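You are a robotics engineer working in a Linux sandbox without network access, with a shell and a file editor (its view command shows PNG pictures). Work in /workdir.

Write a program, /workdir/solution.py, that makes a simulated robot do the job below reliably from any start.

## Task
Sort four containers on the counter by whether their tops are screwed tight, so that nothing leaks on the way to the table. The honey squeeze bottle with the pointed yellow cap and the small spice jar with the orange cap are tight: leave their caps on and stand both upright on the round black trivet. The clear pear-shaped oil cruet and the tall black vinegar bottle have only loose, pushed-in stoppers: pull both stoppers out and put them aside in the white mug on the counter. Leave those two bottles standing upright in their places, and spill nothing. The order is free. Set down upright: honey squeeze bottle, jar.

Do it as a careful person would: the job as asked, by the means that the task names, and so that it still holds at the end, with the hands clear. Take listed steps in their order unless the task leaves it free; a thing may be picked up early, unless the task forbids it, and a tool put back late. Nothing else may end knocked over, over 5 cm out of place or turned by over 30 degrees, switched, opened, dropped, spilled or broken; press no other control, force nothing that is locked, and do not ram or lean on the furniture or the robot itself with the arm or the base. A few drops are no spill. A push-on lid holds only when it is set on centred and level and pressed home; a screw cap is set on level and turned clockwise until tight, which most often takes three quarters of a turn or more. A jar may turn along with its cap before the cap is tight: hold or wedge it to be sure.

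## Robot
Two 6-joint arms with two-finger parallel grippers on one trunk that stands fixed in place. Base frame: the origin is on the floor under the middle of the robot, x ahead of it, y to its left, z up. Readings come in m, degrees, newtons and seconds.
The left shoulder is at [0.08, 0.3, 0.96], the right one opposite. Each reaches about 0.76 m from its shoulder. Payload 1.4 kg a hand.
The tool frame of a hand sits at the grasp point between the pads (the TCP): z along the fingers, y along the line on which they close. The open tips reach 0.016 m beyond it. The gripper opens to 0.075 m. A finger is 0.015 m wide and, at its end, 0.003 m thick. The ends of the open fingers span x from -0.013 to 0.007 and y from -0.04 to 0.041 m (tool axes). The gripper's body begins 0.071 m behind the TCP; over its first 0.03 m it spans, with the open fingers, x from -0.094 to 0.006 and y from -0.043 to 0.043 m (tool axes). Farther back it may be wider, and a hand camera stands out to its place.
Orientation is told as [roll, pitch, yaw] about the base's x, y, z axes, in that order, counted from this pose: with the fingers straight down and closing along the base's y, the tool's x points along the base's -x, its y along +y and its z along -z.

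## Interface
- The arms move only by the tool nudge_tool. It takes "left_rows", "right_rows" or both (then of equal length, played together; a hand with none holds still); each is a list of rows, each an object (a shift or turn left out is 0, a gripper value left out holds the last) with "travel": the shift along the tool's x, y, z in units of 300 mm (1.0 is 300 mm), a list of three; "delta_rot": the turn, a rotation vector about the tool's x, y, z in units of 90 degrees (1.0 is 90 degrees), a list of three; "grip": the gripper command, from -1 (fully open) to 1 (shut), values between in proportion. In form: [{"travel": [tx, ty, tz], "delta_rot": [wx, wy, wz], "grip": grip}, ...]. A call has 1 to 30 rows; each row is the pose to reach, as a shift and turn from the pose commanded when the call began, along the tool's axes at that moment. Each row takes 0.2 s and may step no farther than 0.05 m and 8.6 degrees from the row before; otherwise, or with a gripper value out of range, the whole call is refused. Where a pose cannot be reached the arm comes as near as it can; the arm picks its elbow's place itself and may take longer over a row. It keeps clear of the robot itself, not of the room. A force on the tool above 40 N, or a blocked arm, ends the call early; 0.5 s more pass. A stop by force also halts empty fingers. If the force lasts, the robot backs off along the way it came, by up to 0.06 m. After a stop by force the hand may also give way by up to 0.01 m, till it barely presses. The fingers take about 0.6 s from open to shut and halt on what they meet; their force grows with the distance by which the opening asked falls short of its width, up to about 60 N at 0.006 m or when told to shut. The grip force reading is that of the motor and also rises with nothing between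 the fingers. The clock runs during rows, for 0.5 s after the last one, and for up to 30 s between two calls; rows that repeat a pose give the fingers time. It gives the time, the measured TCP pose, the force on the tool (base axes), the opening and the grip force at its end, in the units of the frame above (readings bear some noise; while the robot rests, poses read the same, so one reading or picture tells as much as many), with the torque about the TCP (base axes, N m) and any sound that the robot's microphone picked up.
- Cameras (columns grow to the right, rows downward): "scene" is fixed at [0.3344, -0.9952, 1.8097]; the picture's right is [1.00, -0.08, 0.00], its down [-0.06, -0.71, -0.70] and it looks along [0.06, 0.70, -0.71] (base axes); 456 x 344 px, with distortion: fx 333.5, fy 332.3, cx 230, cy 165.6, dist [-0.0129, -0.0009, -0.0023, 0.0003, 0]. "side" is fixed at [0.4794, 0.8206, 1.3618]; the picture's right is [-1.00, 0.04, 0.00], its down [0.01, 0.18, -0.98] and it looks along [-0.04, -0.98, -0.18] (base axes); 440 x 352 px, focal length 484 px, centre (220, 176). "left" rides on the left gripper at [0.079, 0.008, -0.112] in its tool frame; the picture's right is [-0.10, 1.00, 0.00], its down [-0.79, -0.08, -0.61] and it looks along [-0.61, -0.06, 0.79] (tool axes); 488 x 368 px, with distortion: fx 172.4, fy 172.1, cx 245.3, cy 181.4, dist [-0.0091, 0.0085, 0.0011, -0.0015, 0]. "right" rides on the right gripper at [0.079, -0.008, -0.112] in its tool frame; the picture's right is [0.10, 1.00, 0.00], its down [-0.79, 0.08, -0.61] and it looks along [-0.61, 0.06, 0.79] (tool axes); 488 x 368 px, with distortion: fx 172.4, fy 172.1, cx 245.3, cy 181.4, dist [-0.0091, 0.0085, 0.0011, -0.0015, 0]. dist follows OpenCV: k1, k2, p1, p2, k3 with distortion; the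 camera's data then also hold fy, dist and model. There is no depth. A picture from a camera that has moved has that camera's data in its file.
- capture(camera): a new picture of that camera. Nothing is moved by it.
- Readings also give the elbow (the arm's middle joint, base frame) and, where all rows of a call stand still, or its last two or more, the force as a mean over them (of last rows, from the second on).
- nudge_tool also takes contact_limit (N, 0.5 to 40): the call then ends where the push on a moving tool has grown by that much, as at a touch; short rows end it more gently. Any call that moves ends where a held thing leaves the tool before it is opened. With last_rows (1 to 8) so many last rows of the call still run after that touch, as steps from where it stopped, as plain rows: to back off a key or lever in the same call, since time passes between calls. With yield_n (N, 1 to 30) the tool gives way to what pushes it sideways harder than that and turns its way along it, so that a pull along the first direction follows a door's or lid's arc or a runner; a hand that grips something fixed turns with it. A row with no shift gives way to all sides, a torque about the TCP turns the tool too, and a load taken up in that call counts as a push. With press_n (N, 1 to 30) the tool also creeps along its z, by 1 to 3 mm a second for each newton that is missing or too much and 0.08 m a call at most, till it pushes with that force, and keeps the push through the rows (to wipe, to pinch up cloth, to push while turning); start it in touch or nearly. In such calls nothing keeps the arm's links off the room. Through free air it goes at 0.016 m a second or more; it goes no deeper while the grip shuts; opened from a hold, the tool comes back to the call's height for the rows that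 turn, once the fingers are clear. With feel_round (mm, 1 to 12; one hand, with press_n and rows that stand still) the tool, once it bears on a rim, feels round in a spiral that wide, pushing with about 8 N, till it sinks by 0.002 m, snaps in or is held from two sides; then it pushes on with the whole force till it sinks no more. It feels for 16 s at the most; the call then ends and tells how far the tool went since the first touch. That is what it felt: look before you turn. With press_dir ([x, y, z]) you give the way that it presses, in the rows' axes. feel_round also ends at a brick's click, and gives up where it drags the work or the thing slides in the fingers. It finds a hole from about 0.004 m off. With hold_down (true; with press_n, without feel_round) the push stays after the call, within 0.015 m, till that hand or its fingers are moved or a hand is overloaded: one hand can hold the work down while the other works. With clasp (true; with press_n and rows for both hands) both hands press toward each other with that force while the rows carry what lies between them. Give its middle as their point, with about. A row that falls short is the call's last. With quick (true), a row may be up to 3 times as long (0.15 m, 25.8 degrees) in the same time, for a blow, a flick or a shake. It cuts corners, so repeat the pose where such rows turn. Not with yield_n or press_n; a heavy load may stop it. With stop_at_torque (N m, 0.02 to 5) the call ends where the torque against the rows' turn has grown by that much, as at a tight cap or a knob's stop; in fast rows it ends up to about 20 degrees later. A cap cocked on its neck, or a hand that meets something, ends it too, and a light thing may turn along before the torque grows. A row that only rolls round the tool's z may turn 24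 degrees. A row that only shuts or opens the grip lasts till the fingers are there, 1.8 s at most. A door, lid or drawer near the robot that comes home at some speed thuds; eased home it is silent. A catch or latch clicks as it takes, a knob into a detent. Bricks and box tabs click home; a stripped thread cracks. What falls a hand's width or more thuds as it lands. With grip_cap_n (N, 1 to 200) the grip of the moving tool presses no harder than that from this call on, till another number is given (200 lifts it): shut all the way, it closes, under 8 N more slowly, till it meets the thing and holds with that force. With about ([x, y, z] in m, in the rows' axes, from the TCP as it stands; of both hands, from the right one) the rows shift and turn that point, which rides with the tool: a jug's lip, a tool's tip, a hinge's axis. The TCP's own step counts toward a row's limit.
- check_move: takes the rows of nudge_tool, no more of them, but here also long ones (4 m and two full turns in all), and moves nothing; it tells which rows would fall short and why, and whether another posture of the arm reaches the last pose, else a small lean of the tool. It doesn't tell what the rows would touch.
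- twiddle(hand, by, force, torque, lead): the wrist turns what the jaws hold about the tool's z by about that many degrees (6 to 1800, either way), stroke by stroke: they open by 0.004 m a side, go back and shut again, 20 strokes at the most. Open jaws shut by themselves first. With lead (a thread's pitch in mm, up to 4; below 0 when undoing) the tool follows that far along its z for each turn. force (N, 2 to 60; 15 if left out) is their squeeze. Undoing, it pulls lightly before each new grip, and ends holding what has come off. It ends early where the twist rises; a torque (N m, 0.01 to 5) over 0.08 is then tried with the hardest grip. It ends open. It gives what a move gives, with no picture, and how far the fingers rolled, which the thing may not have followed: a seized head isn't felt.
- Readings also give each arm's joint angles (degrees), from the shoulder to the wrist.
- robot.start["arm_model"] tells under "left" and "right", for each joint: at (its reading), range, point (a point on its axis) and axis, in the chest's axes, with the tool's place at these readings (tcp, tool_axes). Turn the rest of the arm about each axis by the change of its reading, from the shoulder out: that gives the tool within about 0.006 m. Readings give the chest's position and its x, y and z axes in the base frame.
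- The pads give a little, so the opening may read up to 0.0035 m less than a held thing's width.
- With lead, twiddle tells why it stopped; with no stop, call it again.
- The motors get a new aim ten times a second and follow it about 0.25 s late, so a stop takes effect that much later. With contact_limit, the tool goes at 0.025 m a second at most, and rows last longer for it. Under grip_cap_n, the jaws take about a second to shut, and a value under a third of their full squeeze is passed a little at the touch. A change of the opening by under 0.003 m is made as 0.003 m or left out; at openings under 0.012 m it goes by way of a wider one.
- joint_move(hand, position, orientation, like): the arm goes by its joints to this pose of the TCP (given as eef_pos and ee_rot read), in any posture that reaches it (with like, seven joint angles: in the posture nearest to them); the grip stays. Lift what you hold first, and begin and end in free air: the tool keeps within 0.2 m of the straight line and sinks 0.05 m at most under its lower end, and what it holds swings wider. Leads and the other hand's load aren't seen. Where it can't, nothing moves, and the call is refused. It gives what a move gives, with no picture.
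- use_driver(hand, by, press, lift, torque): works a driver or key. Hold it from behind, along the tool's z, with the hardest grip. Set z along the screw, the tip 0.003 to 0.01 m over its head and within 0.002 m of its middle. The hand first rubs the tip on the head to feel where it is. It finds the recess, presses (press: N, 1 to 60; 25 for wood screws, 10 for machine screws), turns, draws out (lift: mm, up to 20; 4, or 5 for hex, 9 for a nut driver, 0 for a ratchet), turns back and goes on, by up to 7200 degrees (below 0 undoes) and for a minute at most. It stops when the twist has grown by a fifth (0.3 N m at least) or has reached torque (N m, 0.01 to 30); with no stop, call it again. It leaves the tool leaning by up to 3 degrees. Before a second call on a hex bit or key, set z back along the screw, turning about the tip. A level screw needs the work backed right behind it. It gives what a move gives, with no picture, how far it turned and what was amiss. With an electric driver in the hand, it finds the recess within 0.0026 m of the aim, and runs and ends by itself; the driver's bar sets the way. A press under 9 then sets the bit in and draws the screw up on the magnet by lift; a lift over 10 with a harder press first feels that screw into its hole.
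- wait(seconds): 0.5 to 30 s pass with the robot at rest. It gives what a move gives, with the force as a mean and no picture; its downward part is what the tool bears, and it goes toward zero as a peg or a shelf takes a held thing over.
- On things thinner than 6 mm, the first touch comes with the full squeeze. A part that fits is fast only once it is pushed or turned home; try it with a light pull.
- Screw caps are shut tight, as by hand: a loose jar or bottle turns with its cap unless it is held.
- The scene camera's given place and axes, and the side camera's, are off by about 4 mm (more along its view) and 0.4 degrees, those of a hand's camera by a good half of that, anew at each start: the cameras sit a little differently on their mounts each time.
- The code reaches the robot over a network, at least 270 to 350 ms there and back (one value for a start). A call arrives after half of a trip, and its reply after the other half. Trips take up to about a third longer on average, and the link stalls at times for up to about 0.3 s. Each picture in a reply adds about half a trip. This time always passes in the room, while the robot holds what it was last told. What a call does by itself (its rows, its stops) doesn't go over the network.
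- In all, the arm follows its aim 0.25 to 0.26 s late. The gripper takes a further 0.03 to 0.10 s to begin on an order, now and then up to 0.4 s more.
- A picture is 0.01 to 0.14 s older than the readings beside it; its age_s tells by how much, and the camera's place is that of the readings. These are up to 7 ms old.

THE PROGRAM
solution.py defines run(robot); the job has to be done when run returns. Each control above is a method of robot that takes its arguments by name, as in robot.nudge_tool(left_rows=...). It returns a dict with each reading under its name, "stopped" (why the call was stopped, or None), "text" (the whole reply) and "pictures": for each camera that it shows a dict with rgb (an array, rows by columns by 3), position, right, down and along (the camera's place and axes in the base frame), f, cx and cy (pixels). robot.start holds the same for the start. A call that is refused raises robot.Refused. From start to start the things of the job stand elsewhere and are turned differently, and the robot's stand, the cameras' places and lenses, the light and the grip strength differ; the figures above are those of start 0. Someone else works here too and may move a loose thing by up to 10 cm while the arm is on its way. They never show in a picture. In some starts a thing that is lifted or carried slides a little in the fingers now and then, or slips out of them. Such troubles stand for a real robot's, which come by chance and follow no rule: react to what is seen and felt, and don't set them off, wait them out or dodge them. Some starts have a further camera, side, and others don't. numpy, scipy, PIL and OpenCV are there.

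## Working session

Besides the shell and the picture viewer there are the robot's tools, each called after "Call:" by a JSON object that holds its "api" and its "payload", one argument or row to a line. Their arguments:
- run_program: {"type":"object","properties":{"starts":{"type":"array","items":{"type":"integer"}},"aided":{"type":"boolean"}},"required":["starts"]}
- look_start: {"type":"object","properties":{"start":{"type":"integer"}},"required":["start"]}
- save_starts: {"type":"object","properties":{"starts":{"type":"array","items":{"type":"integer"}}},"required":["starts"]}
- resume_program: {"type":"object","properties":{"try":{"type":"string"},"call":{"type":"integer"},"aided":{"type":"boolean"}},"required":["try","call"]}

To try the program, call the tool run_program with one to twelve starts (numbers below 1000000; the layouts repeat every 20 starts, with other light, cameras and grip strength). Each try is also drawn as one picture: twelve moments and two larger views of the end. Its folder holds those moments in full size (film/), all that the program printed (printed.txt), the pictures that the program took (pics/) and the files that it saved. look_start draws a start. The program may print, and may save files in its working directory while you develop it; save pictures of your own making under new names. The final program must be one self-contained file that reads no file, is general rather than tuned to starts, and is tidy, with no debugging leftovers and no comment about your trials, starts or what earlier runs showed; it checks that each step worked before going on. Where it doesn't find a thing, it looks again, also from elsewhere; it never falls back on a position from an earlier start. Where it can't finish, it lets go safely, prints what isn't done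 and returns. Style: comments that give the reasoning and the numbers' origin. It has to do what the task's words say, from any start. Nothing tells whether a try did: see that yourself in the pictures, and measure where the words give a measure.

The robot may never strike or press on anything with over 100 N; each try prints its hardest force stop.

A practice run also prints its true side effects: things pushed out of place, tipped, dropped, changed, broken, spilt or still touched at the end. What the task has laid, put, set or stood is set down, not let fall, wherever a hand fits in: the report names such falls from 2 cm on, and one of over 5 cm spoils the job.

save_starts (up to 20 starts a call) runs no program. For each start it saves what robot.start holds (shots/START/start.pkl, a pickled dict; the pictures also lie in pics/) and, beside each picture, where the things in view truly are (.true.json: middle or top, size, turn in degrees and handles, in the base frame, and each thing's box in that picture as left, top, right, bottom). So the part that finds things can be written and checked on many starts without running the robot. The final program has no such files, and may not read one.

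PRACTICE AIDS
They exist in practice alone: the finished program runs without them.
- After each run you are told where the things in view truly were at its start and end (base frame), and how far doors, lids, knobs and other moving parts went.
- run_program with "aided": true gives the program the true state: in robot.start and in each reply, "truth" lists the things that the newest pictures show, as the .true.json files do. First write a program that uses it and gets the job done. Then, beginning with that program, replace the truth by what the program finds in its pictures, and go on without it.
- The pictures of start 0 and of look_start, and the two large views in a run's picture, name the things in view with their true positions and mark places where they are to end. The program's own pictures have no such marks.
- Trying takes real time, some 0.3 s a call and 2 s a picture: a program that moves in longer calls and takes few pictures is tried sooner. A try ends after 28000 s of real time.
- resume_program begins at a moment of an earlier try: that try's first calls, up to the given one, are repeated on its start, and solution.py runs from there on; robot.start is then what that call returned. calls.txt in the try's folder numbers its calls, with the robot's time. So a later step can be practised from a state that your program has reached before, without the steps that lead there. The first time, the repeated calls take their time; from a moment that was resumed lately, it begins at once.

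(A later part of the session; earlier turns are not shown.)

Call:
{"api": "run_program", "payload": {
  "starts": [0,1,2,3,5,6],
  "aided": true
}}

```text
start 0: the program ran to its end; ended at 485 s after 291 calls; force stops 0; side effects: vinegar/cap was dropped, not set down; picture: runs/020_start0/film.png
truly, at the start (base frame, m): honey bottle middle [0.563, -0.388, 0.997], turned 94.0 degrees; trivet top [0.483, -0.575, 0.948], turned -148.0 degrees; turmeric jar middle [0.539, -0.254, 0.98], turned 28.0 degrees; olive oil cruet middle [0.571, 0.113, 1.047], turned -157.0 degrees; olive oil cruet stopper middle [0.571, 0.113, 1.184], turned -157.0 degrees; white mug middle [0.402, -0.361, 0.981], turned 15.0 degrees; balsamic vinegar bottle middle [0.557, -0.175, 1.062], turned -144.0 degrees; balsamic vinegar bottle stopper middle [0.557, -0.175, 1.21], turned -144.0 degrees; trivet middle [0.483, -0.575, 0.939], turned -148.0 degrees; rear right burner knob middle [0.308, 0.424, 0.774], turned to 0.0 degrees (shut 0.0, open 180.0); front right burner knob middle [0.308, 0.511, 0.774], turned to 0.0 degrees (shut 0.0, open 180.0); honey bottle cap middle [0.563, -0.388, 1.075], turned 94.0 degrees; turmeric jar cap middle [0.539, -0.254, 1.024], turned 28.0 degrees; right burner grate middle [0.65, 0.401, 0.917], turned -90.0 degrees; far right drawer middle [0.568, -0.503, 0.806], slid to 0.0 (shut 0.0, open 0.38); rear middle burner knob middle [0.308, 0.663, 0.774], turned to 0.0 degrees (shut 0.0, open 180.0)
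truly, at the end (base frame, m): honey bottle middle [0.563, -0.388, 0.997], turned 94.0 degrees; trivet top [0.483, -0.575, 0.948], turned -148.0 degrees; turmeric jar middle [0.539, -0.254, 0.98], turned 28.0 degrees; olive oil cruet middle [0.571, 0.113, 1.047], turned -157.0 degrees; olive oil cruet stopper middle [0.5, -0.205, 0.938], turned 148.0 degrees; white mug middle [0.402, -0.361, 0.981], turned 15.0 degrees; balsamic vinegar bottle middle [0.557, -0.175, 1.063], turned -145.0 degrees; balsamic vinegar bottle stopper middle [0.491, -0.231, 0.957], turned -167.0 degrees; turmeric jar cap middle [0.539, -0.254, 1.024], turned 28.0 degrees; honey bottle cap middle [0.563, -0.388, 1.075], turned 94.0 degrees; trivet middle [0.483, -0.575, 0.939], turned -148.0 degrees; microwave door button middle [0.617, -0.291, 1.389], turned to -0.0 degrees (shut 0.0, open 12.0); microwave start button middle [0.609, -0.319, 1.437], slid to -0.0 (shut 0.0, open 0.002); microwave stop button middle [0.609, -0.279, 1.437], slid to -0.0 (shut 0.0, open 0.002); right burner grate middle [0.65, 0.401, 0.917], turned -90.0 degrees
truly, parts that move: rear right burner knob turns from 0 (shut) to 180 (open) degrees: 0 at the start, 0 to 0 on the way, 0 at the end; front right burner knob turns from 0 (shut) to 180 (open) degrees: 0 at the start, 0 to 0 on the way, 0 at the end; far right drawer slides from 0 (shut) to 380 (open) mm: 0 at the start, 0 to 0 on the way, 0 at the end; rear middle burner knob turns from 0 (shut) to 180 (open) degrees: 0 at the start, 0 to 0 on the way, 0 at the end; microwave door button turns from 0 (shut) to 12 (open) degrees: -0 at the start, -0 to -0 on the way, -0 at the end; right top drawer slides from 0 (shut) to 380 (open) mm: 0 at the start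, 0 to 0 on the way, 0 at the end; left browning dial turns from -125 (shut) to 125 (open) degrees: 25 at the start, 25 to 25 on the way, 25 at the end; right browning dial turns from -125 (shut) to 125 (open) degrees: 25 at the start, 25 to 25 on the way, 25 at the end
Trouble with the vinegar bottle: the vinegar bottle's stopper has slipped in the fingers.
Trouble with the vinegar bottle's stopper: the right hand doesn't see it where it was expected.
Trouble with the oil cruet: the oil cruet's stopper has slipped in the fingers.
Trouble with the oil cruet's stopper: the right hand doesn't see it where it was expected.
Trouble with the vinegar bottle's stopper: no hand can grip it where it lies.
Trouble with the oil cruet's stopper: no hand can grip it where it lies.
Trouble with the vinegar bottle's stopper: the right hand doesn't see it where it was expected.
Trouble with the oil cruet's stopper: the right hand doesn't see it where it was expected.
Trouble with the vinegar bottle's stopper: the right hand doesn't see it where it was expected.
Trouble with the oil cruet's stopper: the right hand doesn't see it where it was expected.
Trouble with the vinegar bottle's stopper: no hand can grip it where it lies.
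Trouble with the oil cruet's stopper: the right hand doesn't see it where it was expected.
Not done: the vinegar bottle's stopper is not in the mug; the oil cruet's stopper is not in the mug.

start 1: the program ran to its end; ended at 521 s after 302 calls; force stops 0; side effects: vinegar/cap on the floor; picture: runs/020_start1/film.png
truly, at the start (base frame, m): honey bottle middle [0.665, -0.062, 0.997], turned -48.0 degrees; trivet top [0.57, -0.233, 0.948], turned 111.0 degrees; turmeric jar middle [0.694, 0.075, 0.98], turned 172.0 degrees; olive oil cruet middle [0.508, 0.402, 1.047], turned 126.0 degrees; olive oil cruet stopper middle [0.508, 0.402, 1.184], turned 126.0 degrees; white mug middle [0.505, 0.067, 0.981], turned 152.0 degrees; balsamic vinegar bottle middle [0.569, 0.212, 1.062], turned -41.0 degrees; balsamic vinegar bottle stopper middle [0.569, 0.212, 1.21], turned -41.0 degrees; trivet middle [0.57, -0.233, 0.939], turned 111.0 degrees; right top drawer middle [0.668, 0.314, 0.806], slid to 0.0 (shut 0.0, open 0.38); far right drawer middle [0.668, -0.153, 0.806], slid to 0.0 (shut 0.0, open 0.38)
truly, at the end (base frame, m): honey bottle middle [0.665, -0.062, 0.997], turned -48.0 degrees; trivet top [0.57, -0.233, 0.948], turned 111.0 degrees; turmeric jar middle [0.694, 0.075, 0.98], turned 172.0 degrees; olive oil cruet middle [0.504, 0.403, 1.047], turned 125.0 degrees; olive oil cruet stopper middle [0.545, -0.12, 0.938], turned 62.0 degrees; white mug middle [0.505, 0.067, 0.981], turned 152.0 degrees; balsamic vinegar bottle middle [0.569, 0.212, 1.063], turned -40.0 degrees; trivet middle [0.57, -0.233, 0.939], turned 111.0 degrees
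truly, parts that move: right top drawer slides from 0 (shut) to 380 (open) mm: 0 at the start, 0 to 0 on the way, 0 at the end; far right drawer slides from 0 (shut) to 380 (open) mm: 0 at the start, 0 to 0 on the way, 0 at the end; right browning dial turns from -125 (shut) to 125 (open) degrees: 25 at the start, 25 to 25 on the way, 25 at the end; left browning dial turns from -125 (shut) to 125 (open) degrees: 25 at the start, 25 to 25 on the way, 25 at the end; right toaster lever slides from 0 (shut) to 56 (open) mm: -0 at the start, -0 to -0 on the way, -0 at the end; left toaster lever slides from 0 (shut) to 56 (open) mm: -0 at the start, -0 to -0 on the way, -0 at the end; right toaster cancel button slides from 0 (shut) to 2 (open) mm: -0 at the start, -0 to -0 on the way, -0 at the end; left toaster cancel button slides from 0 (shut) to 2 (open) mm: -0 at the start, -0 to -0 on the way, -0 at the end
Trouble with the vinegar bottle's stopper: the vinegar bottle's stopper has slipped in the fingers.
Trouble with the vinegar bottle's stopper: no camera shows it on the worktop.
Trouble with the oil cruet's stopper: the oil cruet's stopper has slipped in the fingers.
Trouble with the oil cruet's stopper: the right hand doesn't see it where it was expected.
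Trouble with the vinegar bottle's stopper: no camera shows it on the worktop.
Trouble with the oil cruet's stopper: no camera shows it on the worktop.
Trouble with the vinegar bottle's stopper: no hand can grip it where it lies.
Trouble with the oil cruet's stopper: the right hand doesn't see it where it was expected.
Trouble with the vinegar bottle's stopper: the right hand doesn't see it where it was expected.
Trouble with the oil cruet's stopper: the right hand doesn't see it where it was expected.
Trouble with the vinegar bottle's stopper: no camera shows it on the worktop.
Trouble with the oil cruet's stopper: no camera shows it on the worktop.
Not done: the vinegar bottle's stopper is not in the mug; the oil cruet's stopper is not in the mug.

start 2: the program ran to its end; ended at 627 s after 368 calls; force stops 0; side effects: oil cruet/cap on the floor; picture: runs/020_start2/film.png
truly, at the start (base frame, m): honey bottle middle [0.709, 0.114, 0.997], turned -63.0 degrees; trivet top [0.617, -0.051, 0.948], turned -97.0 degrees; turmeric jar middle [0.694, 0.193, 0.98], turned 9.0 degrees; olive oil cruet middle [0.605, 0.422, 1.047], turned -13.0 degrees; olive oil cruet stopper middle [0.605, 0.422, 1.184], turned -13.0 degrees; white mug middle [0.532, 0.138, 0.981], turned -139.0 degrees; balsamic vinegar bottle middle [0.663, 0.265, 1.062], turned -164.0 degrees; balsamic vinegar bottle stopper middle [0.663, 0.265, 1.21], turned -164.0 degrees; right top drawer middle [0.668, 0.414, 0.806], slid to 0.0 (shut 0.0, open 0.38); trivet middle [0.617, -0.051, 0.939], turned -97.0 degrees; turmeric jar cap middle [0.694, 0.193, 1.024], turned 9.0 degrees; far right drawer middle [0.668, -0.053, 0.806], slid to 0.0 (shut 0.0, open 0.38);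 kitchen scale middle [0.63, -0.6, 0.939], turned -90.0 degrees
truly, at the end (base frame, m): honey bottle middle [0.709, 0.114, 0.997], turned -63.0 degrees; trivet top [0.617, -0.051, 0.948], turned -97.0 degrees; turmeric jar middle [0.694, 0.193, 0.98], turned 9.0 degrees; olive oil cruet middle [0.602, 0.422, 1.047], turned -13.0 degrees; white mug middle [0.532, 0.138, 0.981], turned -139.0 degrees; balsamic vinegar bottle middle [0.661, 0.263, 1.063], turned -164.0 degrees; turmeric jar cap middle [0.694, 0.193, 1.024], turned 9.0 degrees
truly, parts that move: right top drawer slides from 0 (shut) to 380 (open) mm: 0 at the start, 0 to 0 on the way, 0 at the end; far right drawer slides from 0 (shut) to 380 (open) mm: 0 at the start, 0 to 0 on the way, 0 at the end; right browning dial turns from -125 (shut) to 125 (open) degrees: 25 at the start, 25 to 25 on the way, 25 at the end; left browning dial turns from -125 (shut) to 125 (open) degrees: 25 at the start, 25 to 25 on the way, 25 at the end; right toaster lever slides from 0 (shut) to 56 (open) mm: -0 at the start, -0 to -0 on the way, -0 at the end; left toaster lever slides from 0 (shut) to 56 (open) mm: -0 at the start, -0 to -0 on the way, -0 at the end; left toaster cancel button slides from 0 (shut) to 2 (open) mm: -0 at the start, -0 to -0 on the way, -0 at the end; microwave door button turns from 0 (shut) to 12 (open) degrees: -0 at the start, -0 to -0 on the way, -0 at the end
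Trouble with the vinegar bottle's stopper: the vinegar bottle's stopper has slipped in the fingers.
Trouble with the vinegar bottle's stopper: the right hand doesn't see it where it was expected.
Trouble with the oil cruet: the oil cruet's stopper has slipped in the fingers.
Trouble with the oil cruet's stopper: the right hand doesn't see it where it was expected.
Trouble with the vinegar bottle's stopper: the right hand doesn't see it where it was expected.
Trouble with the oil cruet's stopper: the right hand doesn't see it where it was expected.
Trouble with the vinegar bottle's stopper: the right hand doesn't see it where it was expected.
Trouble with the oil cruet's stopper: no camera shows it on the worktop.
Trouble with the vinegar bottle's stopper: the right hand doesn't see it where it was expected.
Trouble with the oil cruet's stopper: the right hand doesn't see it where it was expected.
Trouble with the vinegar bottle's stopper: the right hand doesn't see it where it was expected.
Trouble with the oil cruet's stopper: the right hand doesn't see it where it was expected.
Not done: the vinegar bottle's stopper is not in the mug; the oil cruet's stopper is not in the mug.

start 3: the program ran to its end; ended at 597 s after 377 calls; force stops 0; side effects: oil cruet/cap on the floor; oil cruet/cap was dropped, not set down; vinegar/cap was dropped, not set down; picture: runs/020_start3/film.png
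truly, at the start (base frame, m): honey bottle middle [0.576, -0.267, 0.997], turned -127.0 degrees; trivet top [0.476, -0.467, 0.948], turned 95.0 degrees; turmeric jar middle [0.572, -0.153, 0.98], turned -160.0 degrees; olive oil cruet middle [0.567, 0.273, 1.047], turned -106.0 degrees; olive oil cruet stopper middle [0.567, 0.273, 1.184], turned -106.0 degrees; white mug middle [0.417, -0.203, 0.981], turned -111.0 degrees; balsamic vinegar bottle middle [0.52, 0.049, 1.062], turned -95.0 degrees; balsamic vinegar bottle stopper middle [0.52, 0.049, 1.21], turned -95.0 degrees; trivet middle [0.476, -0.467, 0.939], turned 95.0 degrees; rear right burner knob middle [0.308, 0.574, 0.774], turned to 0.0 degrees (shut 0.0, open 180.0); honey bottle cap middle [0.576, -0.267, 1.075], turned -127.0 degrees; right top drawer middle [0.568, 0.114, 0.806], slid to 0.0 (shut 0.0, open 0.38); far right drawer middle [0.568, -0.354, 0.806], slid to 0.0 (shut 0.0, open 0.38); right burner grate middle [0.65, 0.551, 0.917], turned -90.0 degrees; front right burner knob middle [0.308, 0.661, 0.774], turned to 0.0 degrees (shut 0.0, open 180.0); turmeric jar cap middle [0.572, -0.153, 1.024], turned -160.0 degrees
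truly, at the end (base frame, m): honey bottle middle [0.576, -0.267, 0.997], turned -127.0 degrees; trivet top [0.476, -0.467, 0.948], turned 95.0 degrees; turmeric jar middle [0.572, -0.153, 0.98], turned -160.0 degrees; olive oil cruet middle [0.573, 0.269, 1.047], turned -115.0 degrees; white mug middle [0.417, -0.203, 0.981], turned -111.0 degrees; balsamic vinegar bottle middle [0.517, 0.053, 1.062], turned -101.0 degrees; balsamic vinegar bottle stopper middle [0.538, 0.007, 0.941], turned -17.0 degrees; honey bottle cap middle [0.576, -0.267, 1.075], turned -127.0 degrees; trivet middle [0.476, -0.467, 0.939], turned 95.0 degrees; turmeric jar cap middle [0.572, -0.153, 1.024], turned -160.0 degrees; microwave door button middle [0.617, -0.141, 1.389], turned to -0.0 degrees (shut 0.0, open 12.0); butter dish cover middle [0.685, -0.36, 0.961], turned -96.0 degrees; microwave start button middle [0.609, -0.169, 1.437], slid to -0.0 (shut 0.0, open 0.002); butter middle [0.685, -0.357, 0.95], turned -96.0 degrees
truly, parts that move: rear right burner knob turns from 0 (shut) to 180 (open) degrees: 0 at the start, 0 to 0 on the way, 0 at the end; right top drawer slides from 0 (shut) to 380 (open) mm: 0 at the start, 0 to 0 on the way, 0 at the end; far right drawer slides from 0 (shut) to 380 (open) mm: 0 at the start, 0 to 0 on the way, 0 at the end; front right burner knob turns from 0 (shut) to 180 (open) degrees: 0 at the start, 0 to 0 on the way, 0 at the end; left browning dial turns from -125 (shut) to 125 (open) degrees: 25 at the start, 25 to 25 on the way, 25 at the end; right browning dial turns from -125 (shut) to 125 (open) degrees: 25 at the start, 25 to 25 on the way, 25 at the end; microwave door button turns from 0 (shut) to 12 (open) degrees: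 -0 at the start, -0 to -0 on the way, -0 at the end; microwave stop button slides from 0 (shut) to 2 (open) mm: -0 at the start, -0 to -0 on the way, -0 at the end
Trouble with the vinegar bottle: the vinegar bottle's stopper has slipped in the fingers.
Trouble with the vinegar bottle's stopper: no hand can grip it where it lies.
Trouble with the oil cruet: the oil cruet's stopper has slipped in the fingers.
Trouble with the oil cruet's stopper: no hand can grip it where it lies.
Trouble with the oil cruet: stopped in row 11 (left hand): the held thing left the tool; the commanded pose is now the measured one.
Trouble with the vinegar bottle's stopper: no hand can grip it where it lies.
Trouble with the oil cruet's stopper: no hand can grip it where it lies.
Trouble with the oil cruet: stopped in row 5 (left hand): the held thing left the tool; the commanded pose is now the measured one.
Trouble with the vinegar bottle's stopper: no hand can grip it where it lies.
Trouble with the oil cruet's stopper: the fingers close to 16 mm on the oil cruet's stopper, not to 26 mm.
Trouble with the vinegar bottle's stopper: no hand can grip it where it lies.
Trouble with the oil cruet's stopper: no hand can grip it where it lies.
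Trouble with the vinegar bottle's stopper: no hand can grip it where it lies.
Trouble with the oil cruet's stopper: the right hand doesn't see it where it was expected.
Not done: the vinegar bottle's stopper is not in the mug; the oil cruet's stopper is not in the mug.

start 5: the program ran to its end; ended at 482 s after 293 calls; force stops 0; side effects: oil cruet/cap was dropped, not set down; vinegar/cap was dropped, not set down; picture: runs/020_start5/film.png
truly, at the start (base frame, m): honey bottle middle [0.618, -0.085, 0.997], turned -96.0 degrees; trivet top [0.49, -0.309, 0.948], turned -40.0 degrees; turmeric jar middle [0.573, 0.068, 0.98], turned -2.0 degrees; olive oil cruet middle [0.58, 0.278, 1.047], turned -90.0 degrees; olive oil cruet stopper middle [0.58, 0.278, 1.184], turned -90.0 degrees; white mug middle [0.458, -0.058, 0.981], turned 24.0 degrees; balsamic vinegar bottle middle [0.436, 0.161, 1.062], turned -4.0 degrees; balsamic vinegar bottle stopper middle [0.436, 0.161, 1.21], turned -4.0 degrees; trivet middle [0.49, -0.309, 0.939], turned -40.0 degrees; turmeric jar cap middle [0.573, 0.068, 1.024], turned -2.0 degrees; right top drawer middle [0.568, 0.214, 0.806], slid to 0.0 (shut 0.0, open 0.38); left browning dial middle [0.703, 0.187, 0.993], turned to 25.0 degrees (shut -125.0, open 125.0); left toaster cancel button middle [0.71, 0.187, 1.042], slid to -0.0 (shut 0.0, open 0.002)
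truly, at the end (base frame, m): honey bottle middle [0.618, -0.085, 0.997], turned -96.0 degrees; trivet top [0.49, -0.309, 0.948], turned -40.0 degrees; turmeric jar middle [0.573, 0.068, 0.98], turned -2.0 degrees; olive oil cruet middle [0.578, 0.283, 1.047], turned -90.0 degrees; olive oil cruet stopper middle [0.502, 0.108, 0.938], turned -102.0 degrees; white mug middle [0.458, -0.058, 0.981], turned 24.0 degrees; balsamic vinegar bottle middle [0.436, 0.161, 1.062], turned -4.0 degrees; balsamic vinegar bottle stopper middle [0.554, 0.037, 0.957], turned -5.0 degrees; trivet middle [0.49, -0.309, 0.939], turned -40.0 degrees; turmeric jar cap middle [0.573, 0.068, 1.024], turned -2.0 degrees; honey bottle cap middle [0.618, -0.085, 1.075], turned -96.0 degrees; butter dish cover middle [0.685, -0.26, 0.961], turned -96.0 degrees; butter middle [0.685, -0.257, 0.95], turned -96.0 degrees; far right drawer middle [0.568, -0.254, 0.806], slid to 0.0 (shut 0.0, open 0.38)
truly, parts that move: right top drawer slides from 0 (shut) to 380 (open) mm: 0 at the start, 0 to 0 on the way, 0 at the end; left browning dial turns from -125 (shut) to 125 (open) degrees: 25 at the start, 25 to 25 on the way, 25 at the end; left toaster cancel button slides from 0 (shut) to 2 (open) mm: -0 at the start, -0 to -0 on the way, -0 at the end; microwave door button turns from 0 (shut) to 12 (open) degrees: -0 at the start, -0 to -0 on the way, -0 at the end; right browning dial turns from -125 (shut) to 125 (open) degrees: 25 at the start, 25 to 25 on the way, 25 at the end; microwave stop button slides from 0 (shut) to 2 (open) mm: -0 at the start, -0 to -0 on the way, -0 at the end; microwave start button slides from 0 (shut) to 2 (open) mm: -0 at the start, -0 to -0 on the way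, -0 at the end; right toaster lever slides from 0 (shut) to 56 (open) mm: -0 at the start, -0 to -0 on the way, -0 at the end
Trouble with the vinegar bottle's stopper: the vinegar bottle's stopper has slipped in the fingers.
Trouble with the vinegar bottle's stopper: no hand can grip it where it lies.
Trouble with the oil cruet: the oil cruet's stopper has slipped in the fingers.
Trouble with the oil cruet's stopper: no hand can grip it where it lies.
Trouble with the vinegar bottle's stopper: no hand can grip it where it lies.
Trouble with the oil cruet's stopper: no hand can grip it where it lies.
Trouble with the vinegar bottle's stopper: no hand can grip it where it lies.
Trouble with the oil cruet's stopper: no hand can grip it where it lies.
Trouble with the vinegar bottle's stopper: no hand can grip it where it lies.
Trouble with the oil cruet's stopper: no hand can grip it where it lies.
Trouble with the vinegar bottle's stopper: no hand can grip it where it lies.
Trouble with the oil cruet's stopper: no hand can grip it where it lies.
Not done: the vinegar bottle's stopper is not in the mug; the oil cruet's stopper is not in the mug.

start 6: the program ran to its end; ended at 391 s after 250 calls; force stops 0; side effects: vinegar/cap on the floor; picture: runs/020_start6/film.png
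truly, at the start (base frame, m): honey bottle middle [0.636, -0.261, 0.997], turned -6.0 degrees; trivet top [0.504, -0.444, 0.948], turned 14.0 degrees; turmeric jar middle [0.66, -0.15, 0.98], turned -54.0 degrees; olive oil cruet middle [0.486, 0.115, 1.047], turned 53.0 degrees; olive oil cruet stopper middle [0.486, 0.115, 1.184], turned 53.0 degrees; white mug middle [0.506, -0.172, 0.981], turned -84.0 degrees; balsamic vinegar bottle middle [0.477, 0.007, 1.062], turned 97.0 degrees; balsamic vinegar bottle stopper middle [0.477, 0.007, 1.21], turned 97.0 degrees; trivet middle [0.504, -0.444, 0.939], turned 14.0 degrees; rear right burner knob middle [0.358, 0.524, 0.774], turned to 0.0 degrees (shut 0.0, open 180.0); far right drawer middle [0.618, -0.403, 0.806], slid to 0.0 (shut 0.0, open 0.38); right top drawer middle [0.618, 0.064, 0.806], slid to 0.0 (shut 0.0, open 0.38); honey bottle cap middle [0.636, -0.261, 1.075], turned -6.0 degrees; front right burner knob middle [0.358, 0.611, 0.774], turned to 0.0 degrees (shut 0.0, open 180.0); turmeric jar cap middle [0.66, -0.15, 1.024], turned -54.0 degrees; glass butter dish middle [0.735, -0.41, 0.936], turned -96.0 degrees
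truly, at the end (base frame, m): honey bottle middle [0.636, -0.261, 0.997], turned -6.0 degrees; trivet top [0.504, -0.444, 0.948], turned 14.0 degrees; turmeric jar middle [0.66, -0.15, 0.98], turned -54.0 degrees; olive oil cruet middle [0.484, 0.116, 1.047], turned 53.0 degrees; olive oil cruet stopper middle [0.494, -0.039, 0.96], turned 8.0 degrees; white mug middle [0.506, -0.172, 0.981], turned -84.0 degrees; balsamic vinegar bottle middle [0.477, 0.007, 1.062], turned 96.0 degrees; trivet middle [0.504, -0.444, 0.939], turned 14.0 degrees; honey bottle cap middle [0.636, -0.261, 1.075], turned -6.0 degrees; turmeric jar cap middle [0.66, -0.15, 1.024], turned -54.0 degrees
truly, parts that move: rear right burner knob turns from 0 (shut) to 180 (open) degrees: 0 at the start, 0 to 0 on the way, 0 at the end; far right drawer slides from 0 (shut) to 380 (open) mm: 0 at the start, 0 to 0 on the way, 0 at the end; right top drawer slides from 0 (shut) to 380 (open) mm: 0 at the start, 0 to 0 on the way, 0 at the end; front right burner knob turns from 0 (shut) to 180 (open) degrees: 0 at the start, 0 to 0 on the way, 0 at the end; microwave door button turns from 0 (shut) to 12 (open) degrees: -0 at the start, -0 to -0 on the way, -0 at the end; left browning dial turns from -125 (shut) to 125 (open) degrees: 25 at the start, 25 to 25 on the way, 25 at the end; right browning dial turns from -125 (shut) to 125 (open) degrees: 25 at the start, 25 to 25 on the way, 25 at the end; left toaster lever slides from 0 (shut) to 56 (open) mm: -0 at the start, -0 to -0 on the way, -0 at the end
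Trouble with the vinegar bottle: the vinegar bottle's stopper has slipped in the fingers.
Trouble with the vinegar bottle's stopper: no camera shows it on the worktop.
Trouble with the oil cruet: the oil cruet's stopper has slipped in the fingers.
Trouble with the oil cruet's stopper: no hand can grip it where it lies.
Trouble with the vinegar bottle's stopper: no camera shows it on the worktop.
Trouble with the oil cruet's stopper: no camera shows it on the worktop.
Trouble with the vinegar bottle's stopper: no hand can grip it where it lies.
Trouble with the oil cruet's stopper: no hand can grip it where it lies.
Trouble with the vinegar bottle's stopper: no hand can grip it where it lies.
Trouble with the oil cruet's stopper: no hand can grip it where it lies.
Trouble with the vinegar bottle's stopper: no camera shows it on the worktop.
Trouble with the oil cruet's stopper: no hand can grip it where it lies.
Not done: the vinegar bottle's stopper is not in the mug; the oil cruet's stopper is not in the mug.
```

```bash
cd /workdir; ls; ls src dev; wc -l src/*; cat dev/tail.py
```

```text
dev
pics
runs
shots
solution.py
src
start0
dev:
a1.py
a2.py
a3.py
bb.py
cal.pkl
cal1.py
col.py
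dev.sh
e1.py
e2.py
e3.py
e4.py
e5.py
e6.py
e7.py
e8.py
e9.py
ed.py
fix.pkl
fo.pkl
fo.py
fo2.pkl
fo2.py
fo2p.py
fr.py
fr2.py
kin0.py
lib0.py
m_left0.png
m_left1.png
m_right0.png
m_right1.png
m_scene0.png
m_scene1.png
m_side0.png
m_side1.png
mk.sh
mont.py
off.pkl
pl.py
rp.py
sl.py
sol.py
sol013.py
sol014.py
sol016.py
st.py
t1.py
t10.py
t11.py
t2.py
t3.py
t4.py
t5.py
t6.py
t7.pkl
t7.py
t8.py
t9.py
tab.py
tail.py
v.py
vis0.py
vp0.py
z.png
z2.png
zoom.py

src:
a_head.py
b_things.py
c_arm.py
d_view.py
e_room.py
f_plan.py
g_drive.py
h_look.py
i_job.py
   71 src/a_head.py
  158 src/b_things.py
  176 src/c_arm.py
  212 src/d_view.py
  221 src/e_room.py
  432 src/f_plan.py
  102 src/g_drive.py
  209 src/h_look.py
  404 src/i_job.py
 1985 total


# ---- dev only
import pickle as _pk, time as _tm, traceback as _tb
_NAME=dict(mug='white mug',jar='turmeric jar',honey='honey bottle',vinegar='balsamic vinegar bottle',trivet='trivet',cruet='olive oil cruet')
_LOG=[]; _TXT=[]
def _note(*a): _TXT.append(' '.join(str(x) for x in a))
class _Proxy:
    def __init__(s,r): s._r=r; s.start=r.start; s.Refused=r.Refused; _LOG.append(('start',{},r.start))
    def __getattr__(s,k):
        f=getattr(s._r,k)
        def g(**kw):
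            r=f(**kw); _LOG.append((k,kw,r))
            ex=[l for l in r['text'].split('\n') if l and not l.startswith(('left_','right_','chest','time','left joints','right joints','taken'))]
            if ex: _note('  !!',len(_LOG)-1,ex)
            return r
        return g
def _trace(cls,name,after=None):
    f=getattr(cls,name)
    def g(self,*a,**k):
        d=[getattr(x,'name',None) or (f'{x.arm.name[0]} h{x.hold[0]*1000:.0f} y{x.pose[3]:.0f} p{x.pose[4]:.0f} m{x.merit*1000:.0f}' if isinstance(x,Grasp) else '') for x in a]
        if not after: _note(f'[{len(_LOG)-1}] {name}',*d)
        r=f(self,*a,**k)
        if after: after(self,r,*a)
        return r
    setattr(cls,name,g)
def _truth(n):
    T={}
    for _,_,r in _LOG[-n:]:
        for t in r.get('truth',[]) or []:
            if 'centre' in t: T[t['name']]=t
    return T
def _foot(T,k):
    t=T.get(_NAME[k])
    if not t: return None
    p=np.array([*t['centre'][:2],t['foot_top_z'][0]])
    if k=='mug': p[:2]+=0.017*np.array([np.cos(np.radians(t['yaw'])),np.sin(np.radians(t['yaw']))])
    return p
def _errs(room,n):
    T=_truth(n); out=[]
    for k,t in room.things.items():
        p=_foot(T,k)
        if t.foot is None: out.append(k+' ?')
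        elif p is not None: out.append(f"{k[:3]} {np.round((t.foot-p)*1000).astype(int).tolist()}"+(f" TILT{T[_NAME[k]]['tilt']}" if T[_NAME[k]]['tilt'] else ''))
    return ' '.join(out).replace(', ',',')
def _a_look(s,r,*a): _note(f'   look[{len(_LOG)-1}]',[t.name for t in r[1]] or '',_errs(s.room,len(r[0])))
def _a_locate(s,r,v,t,f,p=None): _note('   locate',t.name,None if r is None else np.round((r-f)*1000,1))
def _a_move(s,r,arm,way,pace): _note(f'   move[{len(_LOG)-1}]',arm.name[0],len(way)-1,np.round(way[-1][:3],3),np.round(way[-1][3:]),'miss',np.round((arm.pose()-way[-1])*[1e3,1e3,1e3,1,1],1),f'w{arm.weight:.2f} o{arm.opening*1000:.1f}')
def _a_settle(s,r,arm,pose): _note(f'   settle[{len(_LOG)-1}]',np.round((arm.pose()-pose)*[1e3,1e3,1e3,1,1],1))
def _a_grip(s,r,arm,o,f=None): _note(f'   grip[{len(_LOG)-1}]',arm.name[0],o,f,'->',arm.opening)
def _a_survey(s,r): _note('survey',_errs(s.room,8),'edge',round(s.room.edge,3),'handle',s.room.mug.handle,(_truth(8).get('white mug',{}).get('yaw',0)+180)%360)
for _n in [n for n in vars(Job) if n in ('take','carry','let_go','deliver','pull','stow','release','free_hand','uncork','recover','put_back','fetch','stand_down','raise_up','set_aside')]: _trace(Job,_n)
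_trace(Job,'survey',_a_survey); _trace(Lookout,'look',_a_look); _trace(Lookout,'locate',_a_locate)
_trace(Driver,'move',_a_move); _trace(Driver,'settle',_a_settle); _trace(Driver,'grip',_a_grip)
_DROP=1
if _DROP:
    _rel=Job.release; _dropped=set(); _rng=np.random.default_rng()
    def _release(s,arm,way,pose):
        if arm.holds in _dropped: return _rel(s,arm,way,pose)
        _dropped.add(arm.holds); k=len(way)-2; p=way[k]+(way[k+1]-way[k])*_rng.uniform(0.2,0.75)
        s.driver.move(arm,list(way[:k+1])+[p],BRISK); s.driver.grip(arm,0.04); s.driver.grip(arm,0,60); arm.check_hold()
    Job.release=_release
    _os=Job.open_steps; Job.open_steps=lambda s:[x for x in _os(s) if x[0]!=s.deliver]
def _a_fallen(s,r,views,*a): _note(f'   fallen[{len(_LOG)-1}]',len(views),round(float(s.dot),3),r and (np.round(r[0],3),r[1],round(float(s.ridge.max()),2)),[(t['centre'],t['yaw'],t['tilt']) for n,t in _truth(9).items() if 'stopper' in n and t['centre'][2]<1.1])
_trace(Lookout,'find_fallen',_a_fallen)
_run=run
def run(robot):
    import builtins; np.set_printoptions(suppress=True,linewidth=200); pr=builtins.print; t0=_tm.time()
    def both(*a,**k): _note('PRINT',*a); pr(*a,**k)
    builtins.print=both
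    try: _run(_Proxy(robot))
    except Exception: _note(_tb.format_exc()); pr(_tb.format_exc()[-700:])
    finally:
        builtins.print=pr
        _note('calls',len(_LOG),'real',round(_tm.time()-t0),'cpu',round(_tm.process_time()))
        open('trace.txt','w').write('\n'.join(_TXT)+'\n'); _pk.dump(_LOG,open('log.pkl','wb'))
```

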